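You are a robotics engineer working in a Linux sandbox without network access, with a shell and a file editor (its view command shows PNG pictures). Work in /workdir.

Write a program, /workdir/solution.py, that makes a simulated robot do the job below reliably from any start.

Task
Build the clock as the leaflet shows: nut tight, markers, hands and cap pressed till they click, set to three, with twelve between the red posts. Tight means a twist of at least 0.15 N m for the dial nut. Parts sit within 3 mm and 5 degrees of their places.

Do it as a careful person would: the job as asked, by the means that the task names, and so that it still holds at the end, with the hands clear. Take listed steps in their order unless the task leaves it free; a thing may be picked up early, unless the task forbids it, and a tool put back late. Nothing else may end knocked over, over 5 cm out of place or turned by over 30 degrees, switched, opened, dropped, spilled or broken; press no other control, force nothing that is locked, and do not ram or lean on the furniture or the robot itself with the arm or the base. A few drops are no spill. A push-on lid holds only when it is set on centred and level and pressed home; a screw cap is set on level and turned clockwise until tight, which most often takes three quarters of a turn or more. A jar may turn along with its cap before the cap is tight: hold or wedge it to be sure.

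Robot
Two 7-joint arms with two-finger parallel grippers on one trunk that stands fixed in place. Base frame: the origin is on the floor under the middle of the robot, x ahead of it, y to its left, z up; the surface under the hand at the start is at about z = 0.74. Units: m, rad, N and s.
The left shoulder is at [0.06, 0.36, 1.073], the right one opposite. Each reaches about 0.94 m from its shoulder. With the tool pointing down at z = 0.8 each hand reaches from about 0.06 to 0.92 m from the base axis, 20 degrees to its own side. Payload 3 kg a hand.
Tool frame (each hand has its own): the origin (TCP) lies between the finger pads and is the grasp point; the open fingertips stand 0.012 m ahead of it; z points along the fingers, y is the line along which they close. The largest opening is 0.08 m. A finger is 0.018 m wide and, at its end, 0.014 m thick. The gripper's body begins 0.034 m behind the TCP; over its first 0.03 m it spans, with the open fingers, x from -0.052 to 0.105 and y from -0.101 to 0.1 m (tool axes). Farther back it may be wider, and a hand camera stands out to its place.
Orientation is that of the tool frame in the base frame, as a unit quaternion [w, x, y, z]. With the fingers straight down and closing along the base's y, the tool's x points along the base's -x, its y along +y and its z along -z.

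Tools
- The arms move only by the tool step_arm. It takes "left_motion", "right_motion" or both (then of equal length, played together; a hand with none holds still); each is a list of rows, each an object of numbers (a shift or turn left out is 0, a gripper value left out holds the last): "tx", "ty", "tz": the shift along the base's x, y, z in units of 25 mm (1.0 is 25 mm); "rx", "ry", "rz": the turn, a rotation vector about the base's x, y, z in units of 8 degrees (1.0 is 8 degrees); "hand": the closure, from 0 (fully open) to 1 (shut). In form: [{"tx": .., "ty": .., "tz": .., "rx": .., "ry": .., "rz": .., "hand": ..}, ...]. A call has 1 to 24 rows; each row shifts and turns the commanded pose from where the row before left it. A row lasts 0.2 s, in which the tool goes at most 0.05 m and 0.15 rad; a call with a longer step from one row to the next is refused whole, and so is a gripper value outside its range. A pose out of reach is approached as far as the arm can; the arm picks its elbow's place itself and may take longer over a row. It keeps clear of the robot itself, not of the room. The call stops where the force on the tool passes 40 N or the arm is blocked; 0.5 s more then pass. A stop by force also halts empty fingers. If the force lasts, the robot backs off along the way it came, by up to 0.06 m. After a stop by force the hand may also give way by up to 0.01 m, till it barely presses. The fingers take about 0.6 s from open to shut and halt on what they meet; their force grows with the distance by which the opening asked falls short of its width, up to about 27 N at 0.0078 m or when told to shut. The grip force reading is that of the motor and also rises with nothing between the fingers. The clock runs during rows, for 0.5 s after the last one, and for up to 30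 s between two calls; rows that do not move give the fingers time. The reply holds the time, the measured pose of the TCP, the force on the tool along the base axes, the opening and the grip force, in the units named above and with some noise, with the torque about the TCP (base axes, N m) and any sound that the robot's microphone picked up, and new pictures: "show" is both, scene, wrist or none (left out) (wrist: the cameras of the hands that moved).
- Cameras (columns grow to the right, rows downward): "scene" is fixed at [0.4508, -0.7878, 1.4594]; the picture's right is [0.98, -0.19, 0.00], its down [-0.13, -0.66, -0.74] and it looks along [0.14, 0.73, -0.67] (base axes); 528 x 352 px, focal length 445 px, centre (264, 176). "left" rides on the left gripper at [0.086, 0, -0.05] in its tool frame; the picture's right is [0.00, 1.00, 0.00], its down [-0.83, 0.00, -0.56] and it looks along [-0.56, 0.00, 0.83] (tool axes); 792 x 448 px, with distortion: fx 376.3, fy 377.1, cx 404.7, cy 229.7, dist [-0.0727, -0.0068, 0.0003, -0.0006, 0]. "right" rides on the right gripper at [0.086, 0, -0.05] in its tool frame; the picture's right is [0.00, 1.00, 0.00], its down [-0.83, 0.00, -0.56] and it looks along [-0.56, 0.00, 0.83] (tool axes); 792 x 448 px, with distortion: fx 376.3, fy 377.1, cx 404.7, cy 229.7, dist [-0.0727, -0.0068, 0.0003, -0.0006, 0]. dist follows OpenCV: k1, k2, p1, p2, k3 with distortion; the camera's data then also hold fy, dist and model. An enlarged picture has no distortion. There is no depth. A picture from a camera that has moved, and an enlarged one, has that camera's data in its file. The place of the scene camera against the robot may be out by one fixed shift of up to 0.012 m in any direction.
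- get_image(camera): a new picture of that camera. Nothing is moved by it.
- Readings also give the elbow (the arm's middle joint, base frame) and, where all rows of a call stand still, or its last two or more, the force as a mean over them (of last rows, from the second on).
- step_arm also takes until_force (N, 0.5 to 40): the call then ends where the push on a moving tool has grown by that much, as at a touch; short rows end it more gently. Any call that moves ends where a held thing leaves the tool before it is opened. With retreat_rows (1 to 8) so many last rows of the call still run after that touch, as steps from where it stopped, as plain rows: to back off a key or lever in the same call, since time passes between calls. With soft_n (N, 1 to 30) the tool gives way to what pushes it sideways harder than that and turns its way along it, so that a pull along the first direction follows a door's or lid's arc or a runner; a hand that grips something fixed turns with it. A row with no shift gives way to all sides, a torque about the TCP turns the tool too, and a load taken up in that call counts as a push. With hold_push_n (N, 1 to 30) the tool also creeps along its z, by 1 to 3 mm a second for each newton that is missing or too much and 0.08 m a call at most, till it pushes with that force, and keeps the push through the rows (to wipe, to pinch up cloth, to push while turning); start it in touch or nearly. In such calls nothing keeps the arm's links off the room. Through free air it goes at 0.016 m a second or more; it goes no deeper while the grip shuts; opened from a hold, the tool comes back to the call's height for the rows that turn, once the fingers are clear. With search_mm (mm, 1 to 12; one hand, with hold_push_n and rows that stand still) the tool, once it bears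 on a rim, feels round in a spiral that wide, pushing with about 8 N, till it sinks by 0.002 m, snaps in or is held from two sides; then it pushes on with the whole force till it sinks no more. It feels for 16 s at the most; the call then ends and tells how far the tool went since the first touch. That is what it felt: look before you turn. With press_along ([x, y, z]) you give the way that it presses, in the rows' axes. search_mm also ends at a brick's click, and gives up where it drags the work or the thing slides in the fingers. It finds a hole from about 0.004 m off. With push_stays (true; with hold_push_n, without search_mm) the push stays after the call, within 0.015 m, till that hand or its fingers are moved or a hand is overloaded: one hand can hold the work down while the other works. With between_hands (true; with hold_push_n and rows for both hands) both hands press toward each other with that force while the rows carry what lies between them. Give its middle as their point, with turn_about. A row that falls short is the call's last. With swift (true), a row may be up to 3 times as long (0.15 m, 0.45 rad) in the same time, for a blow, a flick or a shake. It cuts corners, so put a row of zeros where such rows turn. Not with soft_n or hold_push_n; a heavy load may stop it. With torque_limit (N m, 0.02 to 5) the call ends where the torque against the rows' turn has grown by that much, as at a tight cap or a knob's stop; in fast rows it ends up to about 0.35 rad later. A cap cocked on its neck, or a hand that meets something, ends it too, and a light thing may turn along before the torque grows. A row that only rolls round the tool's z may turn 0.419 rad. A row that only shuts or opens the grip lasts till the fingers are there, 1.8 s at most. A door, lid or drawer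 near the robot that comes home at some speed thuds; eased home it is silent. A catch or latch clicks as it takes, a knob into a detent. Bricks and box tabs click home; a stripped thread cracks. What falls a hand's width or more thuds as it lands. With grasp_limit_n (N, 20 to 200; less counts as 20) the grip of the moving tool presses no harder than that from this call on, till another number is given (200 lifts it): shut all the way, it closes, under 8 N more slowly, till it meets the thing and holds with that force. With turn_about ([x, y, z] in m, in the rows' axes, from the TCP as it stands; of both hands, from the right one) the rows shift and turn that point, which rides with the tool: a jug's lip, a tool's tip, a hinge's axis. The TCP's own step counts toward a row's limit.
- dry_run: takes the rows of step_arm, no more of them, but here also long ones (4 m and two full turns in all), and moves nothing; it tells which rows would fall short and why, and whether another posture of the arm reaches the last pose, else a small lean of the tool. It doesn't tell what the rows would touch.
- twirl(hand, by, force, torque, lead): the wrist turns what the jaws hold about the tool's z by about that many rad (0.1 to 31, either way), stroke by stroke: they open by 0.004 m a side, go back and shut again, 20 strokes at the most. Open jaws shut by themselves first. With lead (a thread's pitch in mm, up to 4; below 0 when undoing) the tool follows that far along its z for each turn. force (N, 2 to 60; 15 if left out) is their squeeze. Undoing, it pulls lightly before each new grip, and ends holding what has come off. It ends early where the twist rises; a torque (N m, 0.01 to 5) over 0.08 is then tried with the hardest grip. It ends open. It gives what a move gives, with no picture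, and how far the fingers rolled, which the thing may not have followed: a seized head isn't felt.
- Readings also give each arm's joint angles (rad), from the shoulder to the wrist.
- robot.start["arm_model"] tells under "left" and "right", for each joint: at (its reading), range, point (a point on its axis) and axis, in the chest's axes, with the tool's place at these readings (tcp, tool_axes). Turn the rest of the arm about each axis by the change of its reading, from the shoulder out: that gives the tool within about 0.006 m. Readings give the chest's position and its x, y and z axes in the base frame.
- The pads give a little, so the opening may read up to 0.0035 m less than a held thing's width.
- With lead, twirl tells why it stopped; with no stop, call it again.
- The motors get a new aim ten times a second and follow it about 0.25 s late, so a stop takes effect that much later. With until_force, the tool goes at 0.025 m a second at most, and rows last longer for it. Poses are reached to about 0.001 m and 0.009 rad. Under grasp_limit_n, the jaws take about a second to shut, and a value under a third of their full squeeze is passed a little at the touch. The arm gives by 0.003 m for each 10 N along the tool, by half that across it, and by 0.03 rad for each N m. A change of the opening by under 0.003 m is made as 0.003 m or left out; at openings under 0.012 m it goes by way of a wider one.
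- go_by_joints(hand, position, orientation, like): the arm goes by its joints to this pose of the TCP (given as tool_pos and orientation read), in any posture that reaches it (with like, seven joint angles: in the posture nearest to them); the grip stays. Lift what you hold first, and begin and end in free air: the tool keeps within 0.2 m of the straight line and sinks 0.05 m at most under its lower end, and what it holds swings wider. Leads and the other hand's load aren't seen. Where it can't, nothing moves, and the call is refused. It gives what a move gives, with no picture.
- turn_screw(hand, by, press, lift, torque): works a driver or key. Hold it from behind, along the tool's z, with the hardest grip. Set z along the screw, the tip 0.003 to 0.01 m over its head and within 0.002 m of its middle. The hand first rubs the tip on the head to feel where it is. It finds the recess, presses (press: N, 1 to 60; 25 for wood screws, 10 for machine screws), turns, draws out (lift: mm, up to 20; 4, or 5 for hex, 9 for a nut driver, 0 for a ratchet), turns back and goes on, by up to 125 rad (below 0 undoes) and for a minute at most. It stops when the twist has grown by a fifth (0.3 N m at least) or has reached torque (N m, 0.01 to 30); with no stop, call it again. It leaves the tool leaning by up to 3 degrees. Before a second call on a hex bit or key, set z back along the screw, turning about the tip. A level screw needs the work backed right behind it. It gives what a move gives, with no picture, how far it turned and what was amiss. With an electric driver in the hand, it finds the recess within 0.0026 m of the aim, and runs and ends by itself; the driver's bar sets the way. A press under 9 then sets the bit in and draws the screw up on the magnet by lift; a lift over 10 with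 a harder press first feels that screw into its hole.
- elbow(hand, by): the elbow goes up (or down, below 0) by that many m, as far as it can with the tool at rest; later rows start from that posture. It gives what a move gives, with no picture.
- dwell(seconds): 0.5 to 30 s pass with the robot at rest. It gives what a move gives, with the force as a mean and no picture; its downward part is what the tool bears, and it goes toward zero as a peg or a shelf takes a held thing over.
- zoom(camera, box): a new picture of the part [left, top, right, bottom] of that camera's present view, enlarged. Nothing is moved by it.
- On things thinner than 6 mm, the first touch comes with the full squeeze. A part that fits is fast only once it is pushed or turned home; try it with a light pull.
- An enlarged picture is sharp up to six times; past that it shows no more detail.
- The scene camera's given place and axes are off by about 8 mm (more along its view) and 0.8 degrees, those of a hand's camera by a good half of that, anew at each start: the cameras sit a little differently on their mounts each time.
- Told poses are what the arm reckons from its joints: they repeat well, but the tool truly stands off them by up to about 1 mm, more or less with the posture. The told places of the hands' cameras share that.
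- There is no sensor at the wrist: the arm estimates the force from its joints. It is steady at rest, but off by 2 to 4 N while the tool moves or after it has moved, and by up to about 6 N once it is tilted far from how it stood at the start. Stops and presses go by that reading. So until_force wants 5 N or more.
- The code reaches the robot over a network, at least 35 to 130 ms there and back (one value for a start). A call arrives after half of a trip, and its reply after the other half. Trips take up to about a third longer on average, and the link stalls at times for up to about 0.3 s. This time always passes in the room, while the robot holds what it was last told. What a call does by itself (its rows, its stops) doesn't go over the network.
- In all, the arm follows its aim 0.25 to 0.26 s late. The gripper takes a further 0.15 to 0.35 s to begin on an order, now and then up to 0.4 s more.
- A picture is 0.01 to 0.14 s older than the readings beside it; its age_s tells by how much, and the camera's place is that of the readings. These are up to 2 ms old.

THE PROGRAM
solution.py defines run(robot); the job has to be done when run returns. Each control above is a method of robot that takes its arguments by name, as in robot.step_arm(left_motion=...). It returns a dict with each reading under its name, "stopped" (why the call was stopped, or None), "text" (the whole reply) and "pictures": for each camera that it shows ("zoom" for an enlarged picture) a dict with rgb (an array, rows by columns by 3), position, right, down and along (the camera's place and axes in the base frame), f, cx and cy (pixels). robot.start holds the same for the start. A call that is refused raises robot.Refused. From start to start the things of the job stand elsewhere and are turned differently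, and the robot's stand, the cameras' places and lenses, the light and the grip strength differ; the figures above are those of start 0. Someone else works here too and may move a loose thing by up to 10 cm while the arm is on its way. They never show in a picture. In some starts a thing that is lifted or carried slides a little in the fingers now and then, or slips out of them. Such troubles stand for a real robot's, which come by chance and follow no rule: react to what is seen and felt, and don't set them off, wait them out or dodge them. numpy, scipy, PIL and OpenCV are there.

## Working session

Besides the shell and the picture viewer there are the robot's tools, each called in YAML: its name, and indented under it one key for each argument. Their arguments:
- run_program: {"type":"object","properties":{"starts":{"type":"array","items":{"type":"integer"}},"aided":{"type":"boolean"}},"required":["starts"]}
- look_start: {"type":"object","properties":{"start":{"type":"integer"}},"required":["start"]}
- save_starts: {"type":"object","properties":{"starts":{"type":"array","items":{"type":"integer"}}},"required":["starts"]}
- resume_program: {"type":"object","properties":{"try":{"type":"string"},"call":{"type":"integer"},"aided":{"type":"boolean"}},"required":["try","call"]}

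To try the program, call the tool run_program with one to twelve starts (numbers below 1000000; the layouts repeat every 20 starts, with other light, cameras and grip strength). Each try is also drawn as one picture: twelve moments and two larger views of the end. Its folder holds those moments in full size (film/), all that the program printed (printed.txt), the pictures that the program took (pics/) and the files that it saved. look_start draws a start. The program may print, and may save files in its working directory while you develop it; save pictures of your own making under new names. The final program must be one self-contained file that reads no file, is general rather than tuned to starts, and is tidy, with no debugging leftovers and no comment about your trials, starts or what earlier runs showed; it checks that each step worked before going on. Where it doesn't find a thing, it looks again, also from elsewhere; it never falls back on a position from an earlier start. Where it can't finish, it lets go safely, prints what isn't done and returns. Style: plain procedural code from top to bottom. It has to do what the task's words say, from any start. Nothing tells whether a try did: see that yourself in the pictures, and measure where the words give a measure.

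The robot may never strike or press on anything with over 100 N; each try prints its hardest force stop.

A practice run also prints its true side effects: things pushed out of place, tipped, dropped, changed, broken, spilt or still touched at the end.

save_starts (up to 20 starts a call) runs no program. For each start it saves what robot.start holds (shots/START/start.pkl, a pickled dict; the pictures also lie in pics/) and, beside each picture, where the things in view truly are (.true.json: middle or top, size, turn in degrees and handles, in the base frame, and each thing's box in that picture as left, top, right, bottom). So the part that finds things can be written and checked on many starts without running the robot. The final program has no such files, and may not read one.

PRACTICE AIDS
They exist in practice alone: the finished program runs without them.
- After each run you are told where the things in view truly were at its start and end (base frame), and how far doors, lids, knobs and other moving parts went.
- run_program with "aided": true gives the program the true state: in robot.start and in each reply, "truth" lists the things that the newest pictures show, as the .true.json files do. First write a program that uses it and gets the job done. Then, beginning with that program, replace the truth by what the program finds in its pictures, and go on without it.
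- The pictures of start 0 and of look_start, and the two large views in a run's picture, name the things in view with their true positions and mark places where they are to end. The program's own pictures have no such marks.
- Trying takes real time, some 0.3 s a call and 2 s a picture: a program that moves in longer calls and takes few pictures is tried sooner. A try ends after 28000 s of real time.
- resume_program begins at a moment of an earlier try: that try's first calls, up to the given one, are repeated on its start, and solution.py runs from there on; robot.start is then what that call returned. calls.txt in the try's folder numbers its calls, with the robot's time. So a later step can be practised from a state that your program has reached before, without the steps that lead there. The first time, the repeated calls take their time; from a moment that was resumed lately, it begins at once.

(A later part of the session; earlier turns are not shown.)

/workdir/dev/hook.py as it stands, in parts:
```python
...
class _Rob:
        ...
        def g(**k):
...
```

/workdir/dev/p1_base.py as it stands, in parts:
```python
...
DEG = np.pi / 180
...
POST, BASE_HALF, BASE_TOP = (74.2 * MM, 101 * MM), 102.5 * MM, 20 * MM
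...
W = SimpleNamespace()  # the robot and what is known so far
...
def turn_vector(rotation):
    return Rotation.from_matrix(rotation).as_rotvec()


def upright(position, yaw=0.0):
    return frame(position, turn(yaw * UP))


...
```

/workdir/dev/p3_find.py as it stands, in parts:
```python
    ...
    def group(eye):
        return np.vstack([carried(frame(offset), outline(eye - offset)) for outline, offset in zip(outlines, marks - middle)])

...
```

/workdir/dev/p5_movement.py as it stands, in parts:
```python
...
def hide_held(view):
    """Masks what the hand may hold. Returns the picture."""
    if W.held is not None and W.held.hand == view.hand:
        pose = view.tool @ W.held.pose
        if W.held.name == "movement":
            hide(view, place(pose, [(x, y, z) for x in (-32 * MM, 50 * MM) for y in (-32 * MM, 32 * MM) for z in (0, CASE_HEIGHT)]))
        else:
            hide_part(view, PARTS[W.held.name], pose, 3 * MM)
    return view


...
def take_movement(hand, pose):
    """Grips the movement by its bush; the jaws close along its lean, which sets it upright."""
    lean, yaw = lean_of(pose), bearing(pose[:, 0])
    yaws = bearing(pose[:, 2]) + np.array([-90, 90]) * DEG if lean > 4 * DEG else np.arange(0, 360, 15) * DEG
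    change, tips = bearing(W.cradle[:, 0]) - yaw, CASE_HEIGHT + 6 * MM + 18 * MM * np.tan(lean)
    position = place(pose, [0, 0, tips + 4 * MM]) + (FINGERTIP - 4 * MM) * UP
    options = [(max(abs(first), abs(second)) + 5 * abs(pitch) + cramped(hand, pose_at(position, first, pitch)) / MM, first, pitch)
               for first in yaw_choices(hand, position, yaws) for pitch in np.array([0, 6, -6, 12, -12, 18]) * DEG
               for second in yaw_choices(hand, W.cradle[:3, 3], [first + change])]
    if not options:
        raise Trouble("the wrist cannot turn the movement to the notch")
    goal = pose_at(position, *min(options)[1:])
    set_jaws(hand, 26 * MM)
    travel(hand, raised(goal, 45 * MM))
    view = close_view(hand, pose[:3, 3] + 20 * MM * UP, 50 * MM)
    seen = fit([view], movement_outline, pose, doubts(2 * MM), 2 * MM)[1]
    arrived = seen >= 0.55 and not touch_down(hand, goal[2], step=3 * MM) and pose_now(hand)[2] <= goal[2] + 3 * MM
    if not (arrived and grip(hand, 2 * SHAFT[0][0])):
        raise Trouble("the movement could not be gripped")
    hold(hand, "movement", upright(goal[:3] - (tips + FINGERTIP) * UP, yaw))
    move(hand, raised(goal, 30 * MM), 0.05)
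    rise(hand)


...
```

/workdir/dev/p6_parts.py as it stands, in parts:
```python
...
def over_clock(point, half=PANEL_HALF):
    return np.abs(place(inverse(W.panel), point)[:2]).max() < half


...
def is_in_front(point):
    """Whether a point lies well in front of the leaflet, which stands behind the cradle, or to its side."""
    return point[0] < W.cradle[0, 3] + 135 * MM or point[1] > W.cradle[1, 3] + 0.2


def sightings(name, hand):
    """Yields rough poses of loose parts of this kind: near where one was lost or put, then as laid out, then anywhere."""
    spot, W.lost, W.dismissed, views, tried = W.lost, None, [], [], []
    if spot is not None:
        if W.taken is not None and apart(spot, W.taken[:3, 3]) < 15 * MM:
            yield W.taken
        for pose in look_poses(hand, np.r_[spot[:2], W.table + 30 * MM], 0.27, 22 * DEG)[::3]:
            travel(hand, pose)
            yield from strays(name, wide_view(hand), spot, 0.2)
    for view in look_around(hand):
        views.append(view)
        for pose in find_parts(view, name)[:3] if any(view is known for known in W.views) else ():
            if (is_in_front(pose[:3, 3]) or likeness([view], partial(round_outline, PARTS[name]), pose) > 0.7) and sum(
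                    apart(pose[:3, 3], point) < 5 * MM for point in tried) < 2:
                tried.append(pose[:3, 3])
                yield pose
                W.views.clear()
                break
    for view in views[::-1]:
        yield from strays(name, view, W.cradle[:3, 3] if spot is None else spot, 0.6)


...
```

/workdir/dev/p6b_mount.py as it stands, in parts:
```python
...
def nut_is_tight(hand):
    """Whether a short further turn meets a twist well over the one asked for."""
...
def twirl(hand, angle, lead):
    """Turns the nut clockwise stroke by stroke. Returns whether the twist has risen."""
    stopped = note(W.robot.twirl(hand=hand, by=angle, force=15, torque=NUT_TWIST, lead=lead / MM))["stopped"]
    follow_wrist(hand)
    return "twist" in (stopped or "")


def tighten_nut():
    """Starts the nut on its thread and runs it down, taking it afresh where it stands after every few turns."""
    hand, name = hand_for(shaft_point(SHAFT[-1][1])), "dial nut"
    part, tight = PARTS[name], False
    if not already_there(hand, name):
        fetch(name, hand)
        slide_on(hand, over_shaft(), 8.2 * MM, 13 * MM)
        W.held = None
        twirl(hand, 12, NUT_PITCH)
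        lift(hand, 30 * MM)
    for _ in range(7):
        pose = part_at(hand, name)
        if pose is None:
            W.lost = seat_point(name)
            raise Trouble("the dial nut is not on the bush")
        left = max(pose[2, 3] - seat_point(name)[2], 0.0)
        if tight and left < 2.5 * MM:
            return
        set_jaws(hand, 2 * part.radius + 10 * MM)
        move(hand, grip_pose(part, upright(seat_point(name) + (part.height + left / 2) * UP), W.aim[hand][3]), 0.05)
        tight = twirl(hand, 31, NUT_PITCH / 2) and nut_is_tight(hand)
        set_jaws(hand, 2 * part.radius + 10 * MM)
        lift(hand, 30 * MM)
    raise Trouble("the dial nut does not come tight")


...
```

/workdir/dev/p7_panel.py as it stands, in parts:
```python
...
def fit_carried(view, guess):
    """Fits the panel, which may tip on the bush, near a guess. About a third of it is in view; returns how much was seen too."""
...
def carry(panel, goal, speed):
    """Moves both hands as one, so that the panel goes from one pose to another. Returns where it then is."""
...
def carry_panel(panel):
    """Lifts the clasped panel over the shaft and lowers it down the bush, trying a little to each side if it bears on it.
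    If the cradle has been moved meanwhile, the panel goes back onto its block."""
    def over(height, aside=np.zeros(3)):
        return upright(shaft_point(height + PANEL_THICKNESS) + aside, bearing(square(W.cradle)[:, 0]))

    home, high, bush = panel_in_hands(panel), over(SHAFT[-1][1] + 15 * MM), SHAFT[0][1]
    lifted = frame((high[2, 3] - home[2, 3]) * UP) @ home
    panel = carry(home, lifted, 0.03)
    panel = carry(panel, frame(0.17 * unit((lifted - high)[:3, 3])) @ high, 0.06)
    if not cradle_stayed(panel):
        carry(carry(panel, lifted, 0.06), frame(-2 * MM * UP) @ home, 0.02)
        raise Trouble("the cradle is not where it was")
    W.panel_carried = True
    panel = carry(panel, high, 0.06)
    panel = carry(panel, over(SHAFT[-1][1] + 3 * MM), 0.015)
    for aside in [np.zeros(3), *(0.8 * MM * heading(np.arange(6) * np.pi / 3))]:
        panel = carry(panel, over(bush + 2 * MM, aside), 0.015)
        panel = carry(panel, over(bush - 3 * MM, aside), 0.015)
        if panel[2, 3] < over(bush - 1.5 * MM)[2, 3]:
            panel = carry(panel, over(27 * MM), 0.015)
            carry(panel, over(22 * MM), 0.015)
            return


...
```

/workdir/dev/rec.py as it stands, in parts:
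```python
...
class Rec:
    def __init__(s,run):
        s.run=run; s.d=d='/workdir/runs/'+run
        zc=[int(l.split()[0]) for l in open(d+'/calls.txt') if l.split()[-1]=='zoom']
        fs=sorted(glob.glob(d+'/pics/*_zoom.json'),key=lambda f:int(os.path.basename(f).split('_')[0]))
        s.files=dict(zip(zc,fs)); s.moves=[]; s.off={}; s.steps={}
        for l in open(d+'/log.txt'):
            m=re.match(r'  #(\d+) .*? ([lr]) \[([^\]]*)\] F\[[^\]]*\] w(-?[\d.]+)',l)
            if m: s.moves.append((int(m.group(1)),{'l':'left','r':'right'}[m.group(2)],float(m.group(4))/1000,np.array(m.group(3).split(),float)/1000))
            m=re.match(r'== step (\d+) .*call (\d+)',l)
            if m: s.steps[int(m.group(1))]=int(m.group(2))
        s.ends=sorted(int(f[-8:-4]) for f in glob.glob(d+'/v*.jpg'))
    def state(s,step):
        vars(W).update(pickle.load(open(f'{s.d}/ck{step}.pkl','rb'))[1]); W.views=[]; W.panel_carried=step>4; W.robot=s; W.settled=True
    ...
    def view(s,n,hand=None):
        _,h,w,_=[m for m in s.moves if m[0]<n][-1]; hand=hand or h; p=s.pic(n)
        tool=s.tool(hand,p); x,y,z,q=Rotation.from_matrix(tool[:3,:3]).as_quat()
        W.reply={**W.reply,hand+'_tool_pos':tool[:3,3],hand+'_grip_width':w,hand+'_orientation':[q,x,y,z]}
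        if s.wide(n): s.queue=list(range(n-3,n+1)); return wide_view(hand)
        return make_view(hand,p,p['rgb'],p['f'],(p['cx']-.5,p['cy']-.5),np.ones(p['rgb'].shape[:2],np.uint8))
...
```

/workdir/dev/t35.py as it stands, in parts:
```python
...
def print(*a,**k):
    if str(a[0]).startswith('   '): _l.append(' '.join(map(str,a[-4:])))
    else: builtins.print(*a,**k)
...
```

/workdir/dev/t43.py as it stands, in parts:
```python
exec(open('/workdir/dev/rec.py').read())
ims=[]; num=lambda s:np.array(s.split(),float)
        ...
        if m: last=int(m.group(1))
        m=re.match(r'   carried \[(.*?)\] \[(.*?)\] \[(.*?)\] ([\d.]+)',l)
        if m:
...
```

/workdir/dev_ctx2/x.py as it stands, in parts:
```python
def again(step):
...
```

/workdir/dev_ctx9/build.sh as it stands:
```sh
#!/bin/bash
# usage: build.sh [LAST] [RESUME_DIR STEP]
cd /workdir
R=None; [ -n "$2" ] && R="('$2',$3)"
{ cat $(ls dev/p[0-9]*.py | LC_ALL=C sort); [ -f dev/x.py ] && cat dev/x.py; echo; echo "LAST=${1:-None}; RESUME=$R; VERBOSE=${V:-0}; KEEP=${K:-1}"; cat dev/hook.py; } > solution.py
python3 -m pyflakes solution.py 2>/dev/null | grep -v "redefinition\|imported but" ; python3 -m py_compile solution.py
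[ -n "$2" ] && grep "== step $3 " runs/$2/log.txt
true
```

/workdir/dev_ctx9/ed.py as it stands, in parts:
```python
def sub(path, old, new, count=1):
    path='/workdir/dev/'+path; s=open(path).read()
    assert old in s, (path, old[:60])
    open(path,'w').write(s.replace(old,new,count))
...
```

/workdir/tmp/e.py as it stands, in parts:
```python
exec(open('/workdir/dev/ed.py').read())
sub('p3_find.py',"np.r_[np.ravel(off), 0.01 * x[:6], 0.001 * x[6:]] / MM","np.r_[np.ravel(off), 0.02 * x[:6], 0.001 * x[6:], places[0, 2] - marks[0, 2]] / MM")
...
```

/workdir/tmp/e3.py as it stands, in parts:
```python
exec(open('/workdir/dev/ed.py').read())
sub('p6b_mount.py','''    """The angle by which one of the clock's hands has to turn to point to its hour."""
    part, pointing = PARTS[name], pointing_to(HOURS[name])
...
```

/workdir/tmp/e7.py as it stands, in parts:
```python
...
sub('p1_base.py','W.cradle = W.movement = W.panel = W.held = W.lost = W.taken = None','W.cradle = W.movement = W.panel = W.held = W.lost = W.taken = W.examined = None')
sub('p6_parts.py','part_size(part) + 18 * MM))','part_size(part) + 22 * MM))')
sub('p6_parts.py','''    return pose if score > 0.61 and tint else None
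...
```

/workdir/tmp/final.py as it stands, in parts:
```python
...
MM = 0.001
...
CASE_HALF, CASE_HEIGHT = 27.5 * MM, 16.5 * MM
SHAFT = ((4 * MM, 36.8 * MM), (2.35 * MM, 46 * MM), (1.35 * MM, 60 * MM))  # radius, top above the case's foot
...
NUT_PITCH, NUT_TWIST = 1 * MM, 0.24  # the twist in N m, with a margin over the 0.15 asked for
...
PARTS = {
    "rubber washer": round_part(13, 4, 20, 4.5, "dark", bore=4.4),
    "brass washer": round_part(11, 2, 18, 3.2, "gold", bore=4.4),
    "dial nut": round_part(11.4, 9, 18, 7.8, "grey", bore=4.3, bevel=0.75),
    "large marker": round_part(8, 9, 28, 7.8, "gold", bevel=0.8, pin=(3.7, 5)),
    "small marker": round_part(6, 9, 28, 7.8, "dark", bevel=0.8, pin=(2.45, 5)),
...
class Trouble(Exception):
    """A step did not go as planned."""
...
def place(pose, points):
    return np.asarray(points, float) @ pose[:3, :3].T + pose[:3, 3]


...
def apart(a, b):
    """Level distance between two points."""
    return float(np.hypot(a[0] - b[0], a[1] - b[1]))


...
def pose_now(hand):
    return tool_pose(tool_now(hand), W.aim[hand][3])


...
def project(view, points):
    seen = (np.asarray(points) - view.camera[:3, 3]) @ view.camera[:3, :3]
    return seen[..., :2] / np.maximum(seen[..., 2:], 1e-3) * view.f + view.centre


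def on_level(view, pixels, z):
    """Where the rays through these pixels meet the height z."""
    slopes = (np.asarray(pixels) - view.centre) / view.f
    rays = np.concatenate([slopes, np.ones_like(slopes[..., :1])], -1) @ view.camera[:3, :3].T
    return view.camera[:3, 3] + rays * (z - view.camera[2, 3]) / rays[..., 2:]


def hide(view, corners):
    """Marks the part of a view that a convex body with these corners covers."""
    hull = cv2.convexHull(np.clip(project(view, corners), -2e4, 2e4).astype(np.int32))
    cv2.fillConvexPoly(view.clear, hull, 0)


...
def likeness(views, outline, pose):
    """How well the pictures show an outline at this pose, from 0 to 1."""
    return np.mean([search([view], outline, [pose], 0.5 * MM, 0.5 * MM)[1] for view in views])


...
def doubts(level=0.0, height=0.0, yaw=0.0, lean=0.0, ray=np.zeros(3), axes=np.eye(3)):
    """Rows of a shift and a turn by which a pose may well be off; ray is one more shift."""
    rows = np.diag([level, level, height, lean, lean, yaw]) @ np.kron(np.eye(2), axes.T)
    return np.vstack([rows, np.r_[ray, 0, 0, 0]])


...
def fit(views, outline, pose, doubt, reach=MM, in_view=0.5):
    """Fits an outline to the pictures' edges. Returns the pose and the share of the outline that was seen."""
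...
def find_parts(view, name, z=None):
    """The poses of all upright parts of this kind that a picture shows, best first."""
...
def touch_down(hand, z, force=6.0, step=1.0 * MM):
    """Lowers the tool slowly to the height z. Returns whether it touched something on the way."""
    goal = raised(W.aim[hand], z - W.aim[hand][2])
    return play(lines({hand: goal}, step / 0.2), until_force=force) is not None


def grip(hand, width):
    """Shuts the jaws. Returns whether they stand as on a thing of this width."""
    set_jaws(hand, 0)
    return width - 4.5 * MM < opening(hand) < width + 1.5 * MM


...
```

View /workdir/tmp/a.png

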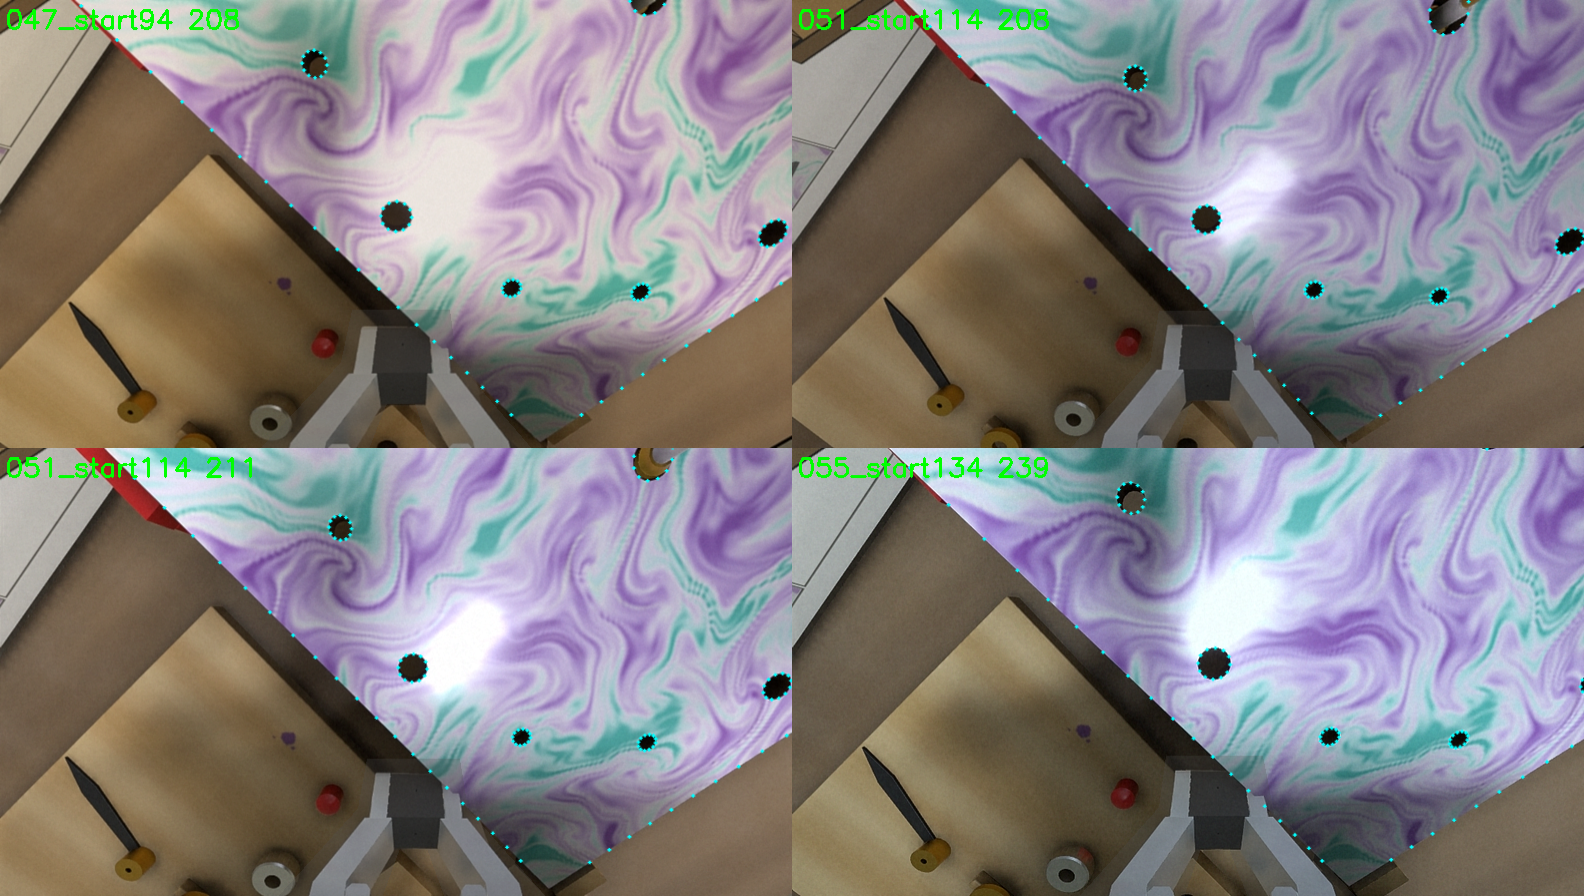

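```bash
cd /workdir; cat > dev/t44.py <<'E'
exec(open('/workdir/dev/rec.py').read())
np.set_printoptions(precision=1)
num=lambda s:np.array(s.split(),float)
for run in sys.argv[1:]:
    r=Rec(run); r.state(5 if os.path.exists(r.d+'/ck5.pkl') else 4); z0=W.movement[2,3]*1000+6; r.state(4); last=0; print(run)
    for l in open(r.d+'/log.txt'):
        m=re.match(r'  #(\d+)',l)
        if m: last=int(m.group(1)); mv=l
        m=re.match(r'   carried \[(.*?)\] \[(.*?)\] \[(.*?)\] ([\d.]+)',l)
        if m:
            n=min(k for k in r.ends if k>last)
            pos,off,rot=map(num,m.groups()[:3]); g=pos-off
            if g[2]>845 or g[1]<-200: continue
            v=r.view(n,'left'); p,seen=fit_carried(v,upright(g/1000,rot[2]*DEG)); d=p[:3,3]*1000-g
            print('  goal %.1f'%(g[2]-z0),g[:2],'off',d,'rot',turn_vector(p[:3,:3])[:2]/DEG,round(seen,2),re.sub(r'w[\d.]+','',mv[mv.index(' l '):-1]))
E
python3 dev/t44.py 026_start27 026_start30 047_start82 055_start129 051_start114 047_start92 055_start128 055_start139
```

```text
026_start27
  goal 63.0 [ 569.9 -123.9] off [-0.1  0.3 -0.5] rot [0.3 0.3] 1.0  l [524.2 -21.9 845.5] F[-4. 16.  1.]  r [ 567.1 -223.4  843.5] F[  3. -15.   0.]  
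  goal 38.8 [ 569.9 -123.9] off [-0.1  0.1  0.2] rot [-0.3  0.1] 1.0  l [524.1 -22.1 820.8] F[-4. 16.  1.]  r [ 567.2 -223.5  820.8] F[  3. -15.   1.]  
  goal 33.8 [ 569.9 -123.9] off [ 0.5 -0.   3.7] rot [ 0.2 -2.5] 0.99  l [525.4 -21.9 818.2] F[-5. 16.  4.]  r [ 567.8 -223.4  816.1] F[  2. -15.   4.]  
  goal 38.8 [ 570.7 -123.9] off [-0.8 -0.8  0.8] rot [-0.5 -1.6] 1.0  l [525.6 -22.2 819.6] F[-4. 15.  0.]  r [ 566.5 -223.8  819. ] F[  2. -13.  -0.]  
  goal 33.8 [ 570.7 -123.9] off [-0.  -0.4  4. ] rot [-0.1 -3.7] 0.98  l [526.8 -22.  817.5] F[-2. 15.  2.]  r [ 568.1 -223.2  813.4] F[  1. -15.   3.]  
  goal 38.8 [ 570.3 -123.2] off [-0.4 -0.9  1.5] rot [-0.5 -1.5] 1.0  l [526.4 -21.9 820.3] F[-2. 16. -1.]  r [ 567.  -222.7  816.5] F[  1. -15.  -0.]  
  goal 33.8 [ 570.3 -123.2] off [ 0.2 -0.3 -0.2] rot [0.2 0.2] 0.99  l [525.7 -21.6 815.8] F[-2. 14.  1.]  r [ 568.2 -222.3  809.1] F[  2. -16.   0.]  
  goal 27.0 [ 569.9 -123.9] off [ 0.2  0.1 -0.5] rot [-0.1  0.2] 0.99  l [525.1 -22.2 808.1] F[-2. 13.  0.]  r [ 567.9 -222.6  802.5] F[  3. -15.   0.]  
  goal 22.0 [ 569.9 -123.9] off [-0.4 -0.6  1.6] rot [ 0.5 -0.1] 0.98  l [524.8 -22.4 806. ] F[-3. 14.  4.]  r [ 567.1 -223.2  798.5] F[  3. -16.   1.]  
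026_start30
  goal 63.0 [ 511.2 -119. ] off [-0.2  0.7 -0.2] rot [0.2 0.3] 1.0  l [470.9 -15.2 845.5] F[-1. 13.  1.]  r [ 503.7 -218.6  844.1] F[  1. -11.   1.]  
  goal 38.8 [ 511.2 -119. ] off [-0.2 -0.1  0.6] rot [ 0.1 -0.1] 1.0  l [470.9 -15.7 821.5] F[-2. 11. -0.]  r [ 503.3 -219.2  820.9] F[  2. -12.   0.]  
  goal 33.8 [ 511.2 -119. ] off [ 0.6 -0.4  2.2] rot [-0.1 -1.3] 0.98  l [472.2 -15.5 817.2] F[-3. 11.  2.]  r [ 504.1 -219.8  816.9] F[  2. -13.   3.]  
  goal 38.8 [ 512. -119.] off [-0.7 -0.4 -1. ] rot [0. 0.] 0.98  l [472.  -15.6 820. ] F[-3. 10.  0.]  r [ 503.8 -219.3  819. ] F[  1. -10.  -1.]  
  goal 33.8 [ 512. -119.] off [-0.1  0.1  2.5] rot [-0.1 -2.2] 0.98  l [472.2 -15.1 816.7] F[-2. 12.  3.]  r [ 504.9 -218.9  815.8] F[  0. -10.   2.]  
  goal 38.8 [ 511.6 -118.3] off [ 0.2 -0.3 -1. ] rot [ 0.1 -0. ] 0.99  l [472.2 -15.1 819.2] F[-1. 12. -1.]  r [ 505.1 -218.5  817.1] F[  1. -10.  -1.]  
  goal 33.8 [ 511.6 -118.4] off [ 0.5 -0.   2.2] rot [-0.3 -1.2] 0.99  l [472.2 -14.6 817.1] F[-1. 12.  2.]  r [ 505.3 -217.8  814.6] F[  0. -11.   2.]  
  goal 38.8 [ 510.8 -118.4] off [-0.7 -0.1 -0.8] rot [-0.  0.] 1.0  l [471.4 -14.6 819.7] F[ 0. 12. -1.]  r [ 503.  -217.8  816.1] F[  1. -10.  -2.]  
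  goal 33.8 [ 510.8 -118.3] off [-0.   0.4 -0.5] rot [-0.2  0.1] 0.99  l [470.9 -14.5 814.8] F[-0. 12. -2.]  r [ 504.2 -217.6  811.5] F[  0. -10.   0.]  
  goal 27.0 [ 511.2 -119. ] off [0.1 0.4 0.4] rot [ 0.2 -0.2] 0.97  l [471.6 -15.4 809.3] F[ 0. 12. -1.]  r [ 504.2 -218.4  804.9] F[  0. -11.   1.]  
  goal 22.0 [ 511.2 -119. ] off [-0.5  0.4  1.1] rot [-0.2 -0.2] 0.99  l [471.1 -15.3 804.3] F[ 1. 13.  2.]  r [ 504.3 -218.2  801.1] F[ -2. -10.   6.]  
047_start82
  goal 63.0 [592.5 -64.8] off [-0.2  0.4  0.3] rot [ 0.  -0.1] 1.0  l [565.3  43.8 843.5] F[ 0. 11. -1.]  r [ 566.9 -162.3  844.2] F[ -1. -14.   0.]  
  goal 38.8 [592.5 -64.8] off [ 0.3 -1.1  0.2] rot [ 0.2 -0.1] 1.0  l [566.   42.7 819.1] F[ 0. 10. -1.]  r [ 567.3 -163.2  819.4] F[  1. -13.  -0.]  
  goal 33.8 [592.5 -64.8] off [-0.5  0.2  2.7] rot [-0.4 -2.8] 1.0  l [565.9  43.8 815.1] F[ 0. 10.  1.]  r [ 567.2 -162.3  816.2] F[ -1. -14.   2.]  
  goal 38.8 [593.3 -64.8] off [ 0.1 -0.2 -0.2] rot [ 0.3 -0.2] 0.99  l [566.2  43.1 818.7] F[ 1. 11. -1.]  r [ 568.5 -162.4  816.6] F[ -3. -13.   0.]  
  goal 33.8 [593.3 -64.8] off [-0.1  0.2  0.5] rot [-0.2 -0. ] 0.98  l [566.   43.5 813.8] F[ 1. 11. -2.]  r [ 568.3 -162.2  813.2] F[ -2. -12.  -0.]  
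  goal 27.0 [592.5 -64.8] off [0.4 0.6 0.2] rot [-0.1  0. ] 0.96  l [566.1  43.9 806.7] F[ 1. 11. -2.]  r [ 568.1 -161.8  806. ] F[ -1. -11.   0.]  
  goal 22.0 [592.5 -64.8] off [ 1.  -0.1 -0.2] rot [-0.2  1.2] 0.97  l [566.1  43.4 801.9] F[ 2. 10. -2.]  r [ 568.2 -162.2  800.7] F[  0. -13.  -0.]  
055_start129
  goal 63.0 [ 652.  -115.2] off [0.4 0.  0.1] rot [-0.1 -0.1] 1.0  l [598.5 -16.5 841.6] F[-3. 13. -1.]  r [ 651.8 -214.1  841.5] F[  3. -16.   2.]  
  goal 38.8 [ 652.  -115.2] off [-0.1  0.4  0.4] rot [ 0.  -0.2] 0.99  l [598.1 -16.1 817.6] F[-4. 13. -1.]  r [ 651.2 -213.9  817.5] F[  2. -15.   1.]  
  goal 33.8 [ 652.  -115.2] off [ 0.1 -0.4  2.2] rot [-0.1 -2.1] 0.98  l [599.4 -16.3 812.6] F[-4. 13. -1.]  r [ 651.  -214.2  812.3] F[ -0. -15.   0.]  
  goal 38.8 [ 652.8 -115.2] off [ 0.5 -0.   0.1] rot [-0.  -0.1] 0.98  l [599.7 -16.5 817.1] F[-3. 12. -2.]  r [ 652.6 -214.   815.3] F[ -1. -15.  -0.]  
  goal 33.8 [ 652.8 -115.2] off [-0.6  0.4  0.1] rot [-0.1 -0.1] 0.97  l [599.1 -16.1 812.4] F[-2. 14. -3.]  r [ 651.7 -213.6  810.1] F[  3. -14.   1.]  
  goal 27.0 [ 652.  -115.2] off [ 0.2 -0.5  0.3] rot [0.4 0.2] 0.96  l [598.7 -16.8 806.4] F[-2. 12. -1.]  r [ 652.2 -214.1  802.8] F[ -1. -14.   2.]  
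  goal 22.0 [ 652.  -115.2] off [-0.4 -0.8 -0.3] rot [0.1 0.1] 0.96  l [598.1 -16.7 800. ] F[-2. 11.  0.]  r [ 651.7 -214.3  797.9] F[  4. -16.   0.]  
051_start114
  goal 63.0 [591.8 -46.6] off [-0.3 -0.   0.1] rot [ 0.1 -0. ] 0.99  l [553.2  57.8 842.5] F[-2. 15.  1.]  r [ 584.2 -145.1  842.8] F[  1. -12.  -1.]  
  goal 38.8 [591.8 -46.6] off [ 0.9 -0.3  0.4] rot [ 0.5 -0. ] 0.99  l [554.5  57.6 818.8] F[-2. 13.  2.]  r [ 583.9 -145.4  818.2] F[  2. -13.   0.]  
  goal 33.8 [591.8 -46.6] off [-0.8 -0.   3.9] rot [-0.6 -4.5] 0.99  l [554.   58.  813.1] F[-1. 11.  1.]  r [ 583.2 -144.5  813.8] F[  2. -13.   1.]  
  goal 27.0 [591.8 -46.6] off [-0.2 -0.4  4.2] rot [-1.2 -3.4] 1.0  l [554.2  57.2 805.7] F[ 0. 13.  1.]  r [ 584.  -145.1  808.4] F[ -0. -13.   1.]  
  goal 22.0 [591.8 -46.6] off [-0.1 -0.8  3. ] rot [-0.5 -1.7] 0.97  l [554.8  57.7 801.6] F[ 2. 12.  3.]  r [ 583.6 -145.1  801.3] F[  0. -16.   1.]  
047_start92
  goal 63.0 [ 591.3 -117.4] off [-0.2 -0.2  0.3] rot [ 0.2 -0.3] 1.0  l [539.5 -18.  841.9] F[-1. 14. -0.]  r [ 587.4 -218.2  842.7] F[  3. -15.   0.]  
  goal 38.8 [ 591.4 -117.4] off [-0.7 -0.3 -0.2] rot [0.1 0. ] 1.0  l [539.  -18.3 817.3] F[-1. 14.  0.]  r [ 586.9 -218.5  818.1] F[  4. -15.   2.]  
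  goal 33.8 [ 591.3 -117.5] off [0.2 0.1 0.7] rot [-0.1 -0. ] 0.99  l [540.3 -17.7 812.6] F[-1. 14. -0.]  r [ 587.9 -218.1  814.4] F[  3. -15.   0.]  
  goal 27.0 [ 591.3 -117.4] off [ 0.2  0.1 -0.1] rot [0.2 0. ] 0.99  l [540.3 -17.8 805.4] F[-0. 14.  1.]  r [ 587.6 -218.2  806.3] F[  4. -17.   1.]  
  goal 22.0 [ 591.3 -117.5] off [ 0.9 -0.3  1. ] rot [0.  1.9] 0.97  l [540.7 -18.  802.8] F[ 0. 13.  3.]  r [ 587.9 -218.2  802. ] F[  4. -16.   0.]  
055_start128
  goal 63.0 [ 593.6 -128.7] off [-0.1  0.1 -0.4] rot [0.  0.3] 1.0  l [524.  -40.4 843.3] F[-5. 12.  0.]  r [ 614.3 -227.4  842.1] F[  6. -10.   0.]  
  goal 38.8 [ 593.6 -128.7] off [-0.2 -0.6  0.9] rot [-0.   0.2] 1.0  l [523.5 -41.6 820. ] F[-6. 13.  1.]  r [ 614.9 -227.9  819.3] F[  7. -10.  -0.]  
  goal 33.8 [ 593.6 -128.7] off [-0.3 -0.2  0.4] rot [-0.1 -0.2] 1.0  l [523.8 -41.  814.4] F[-6. 13.  0.]  r [ 614.7 -227.7  814. ] F[  7. -11.  -0.]  
  goal 27.0 [ 593.6 -128.7] off [ 0.1 -0.2  0.3] rot [0.2 0.4] 0.99  l [524.  -40.9 808.6] F[-4. 14.  3.]  r [ 614.7 -228.   806.5] F[  7. -12.   0.]  
  goal 22.0 [ 593.6 -128.7] off [ 0.7 -0.3  3.6] rot [-0.4  1. ] 0.99  l [524.8 -40.6 806.1] F[-3. 14.  7.]  r [ 614.7 -228.2  804.2] F[  4. -13.   7.]  
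055_start139
  goal 63.0 [ 491.4 -109.1] off [ 0.3  0.2 -0.2] rot [0.  0.1] 1.0  l [454.8  -4.5 840.7] F[-2. 16. -3.]  r [ 478.7 -209.2  842.4] F[ -0. -16.  -0.]  
  goal 38.8 [ 491.4 -109.1] off [-0.6 -0.3 -0.4] rot [-0.3 -0. ] 1.0  l [453.4  -4.9 815.6] F[-2. 16. -2.]  r [ 478.2 -209.5  818.6] F[ -0. -16.  -1.]  
  goal 33.8 [ 491.4 -109.1] off [-0.6  0.4  0.3] rot [-0.  -0.1] 1.0  l [454.4  -4.2 811.3] F[-3. 16. -1.]  r [ 477.7 -209.3  813.4] F[  1. -16.   0.]  
  goal 27.0 [ 491.4 -109.1] off [-0.2 -0.4 -0.1] rot [ 0.2 -0. ] 0.99  l [454.1  -5.  804.6] F[-3. 16. -1.]  r [ 478.1 -209.9  806.6] F[ -1. -15.  -1.]  
  goal 22.0 [ 491.4 -109.1] off [-0.1 -0.2  2.2] rot [ 0.3 -1.6] 0.98  l [454.1  -4.9 800.6] F[-4. 17.  0.]  r [ 478.2 -209.7  802.2] F[ -2. -17.  -1.]  
```

```bash
cd /workdir; cat > /tmp/e4.py <<'E'
exec(open('/workdir/dev/ed.py').read())
sub('p7_panel.py','''        panel = carry(panel, over(bush + 2 * MM, aside), 0.015)
        panel = carry(panel, over(bush - 3 * MM, aside), 0.015)
        if panel[2, 3] < over(bush - 1.5 * MM)[2, 3]:
            panel = carry(panel, over(27 * MM), 0.015)
            carry(panel, over(22 * MM), 0.015)
            return
''','''        clear, entered = over(bush + 2 * MM, aside), over(bush - 3 * MM, aside)
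        panel = carry(carry(panel, clear, 0.015), entered, 0.015)
        if panel[2, 3] < entered[2, 3] + 1.5 * MM:
            carry(carry(panel, over(27 * MM), 0.015), over(22 * MM), 0.015)
            return
        panel = carry(entered, clear, 0.015)
''')
sub('p5_movement.py','''    seen = fit([view], movement_outline, pose, doubts(2 * MM), 2 * MM)[1]
    arrived = seen >= 0.55 and not touch_down(hand, goal[2], step=3 * MM) and pose_now(hand)[2] <= goal[2] + 3 * MM
    if not (arrived and grip(hand, 2 * SHAFT[0][0])):
''','''    again, seen = fit([view], movement_outline, pose, doubts(2 * MM, MM, 2 * DEG, 2 * DEG), 3 * MM)
    print("   movement again", (again - pose)[:3, 3] * 1000, round(seen, 2))
    if seen < 0.5 or apart(again[:3, 3], pose[:3, 3]) > 4 * MM:
        raise Trouble("the movement is not where it was")
    if touch_down(hand, goal[2], step=3 * MM) or pose_now(hand)[2] > goal[2] + 3 * MM or not grip(hand, 2 * SHAFT[0][0]):
''')
sub('p6b_mount.py','''        tight = twirl(hand, 31, NUT_PITCH / 2) and nut_is_tight(hand)
''','''        tight = (twirl(hand, 31, NUT_PITCH / 2) or left < 1.5 * MM) and nut_is_tight(hand)
''')
sub('p6_parts.py','''        for pose in find_parts(view, name)[:3] if any(view is known for known in W.views) else ():
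            if (is_in_front(pose[:3, 3]) or likeness([view], partial(round_outline, PARTS[name]), pose) > 0.7) and sum(
                    apart(pose[:3, 3], point) < 5 * MM for point in tried) < 2:
''','''        for pose in laid_out(view, name)[:3] if any(view is known for known in W.views) else ():
            if sum(apart(pose[:3, 3], point) < 5 * MM for point in tried) < 2:
''')
sub('p6_parts.py','''def sightings(name, hand):''','''def laid_out(view, name):
    """The upright parts that a picture shows at their first height, without those on the clock or drawn in the leaflet."""
    part, found = PARTS[name], []
    for pose in find_parts(view, name):
        higher = on_level(view, project(view, pose[:3, 3]), W.panel[2, 3] + part.height)
        mounted = W.panel_seated and (over_clock(higher) or over_clock(pose[:3, 3], BASE_HALF))
        if not mounted and (is_in_front(pose[:3, 3]) or likeness([view], partial(round_outline, part), pose) > 0.7):
            found.append(pose)
    return found


def sightings(name, hand):''')
E
python3 /tmp/e4.py; cat dev/final.sh; dev/final.sh /tmp/final.py; dev/build.sh
```

```text
#!/bin/bash
# builds the clean final program into $1 (default solution.py)
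cd /workdir
cat $(ls dev/p[0-9]*.py | LC_ALL=C sort) | grep -v '^ *print(f\?"   ' > ${1:-solution.py}
python3 dev/lint.py ${1:-solution.py}
unused globals: []
unused local blade_outline {'eye'}
unused local hole_outline {'eye'}
unused local guides_outline {'eye'}
W one-sided: {}
2352 lines; longest 132 ; over 130: [1235]
```

```bash
cd /workdir; cat > /tmp/e5.py <<'E'
exec(open('/workdir/dev/ed.py').read())
sub('p5_movement.py','''            hide(view, place(pose, [(x, y, z) for x in (-32 * MM, 50 * MM) for y in (-32 * MM, 32 * MM) for z in (0, CASE_HEIGHT)]))
''','''            hide(view, place(pose, [(x * MM, y * MM, z) for x in (-32, 50) for y in (-32, 32) for z in (0, CASE_HEIGHT)]))
''')
E
python3 /tmp/e5.py; dev/final.sh /tmp/final.py | tail -1; dev/build.sh; cat dev/r.sh
```

```text
2352 lines; longest 130 ; over 130: []
#!/bin/bash
# r.sh NNN : one line per run of a batch
for d in /workdir/runs/$1_*; do f=$d/log.txt
echo "$(basename $d): last $(grep '^== step' $f | tail -1 | cut -d' ' -f3) snaps $(grep -o snap $f | wc -l) pops $(grep -c 'pop' $f) 40N $(grep -c 'at 40 N' $f) top $(grep -c 'top press' $f) blades $(grep '   blade' $f | awk '{printf "%s ", $2}') minfinal $(grep '   final' $f | awk '{print $3}' | sort -n | head -1) twist $(grep '   twist' $f | awk '{printf "%s/%s ", $2,$3}')"
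done
```

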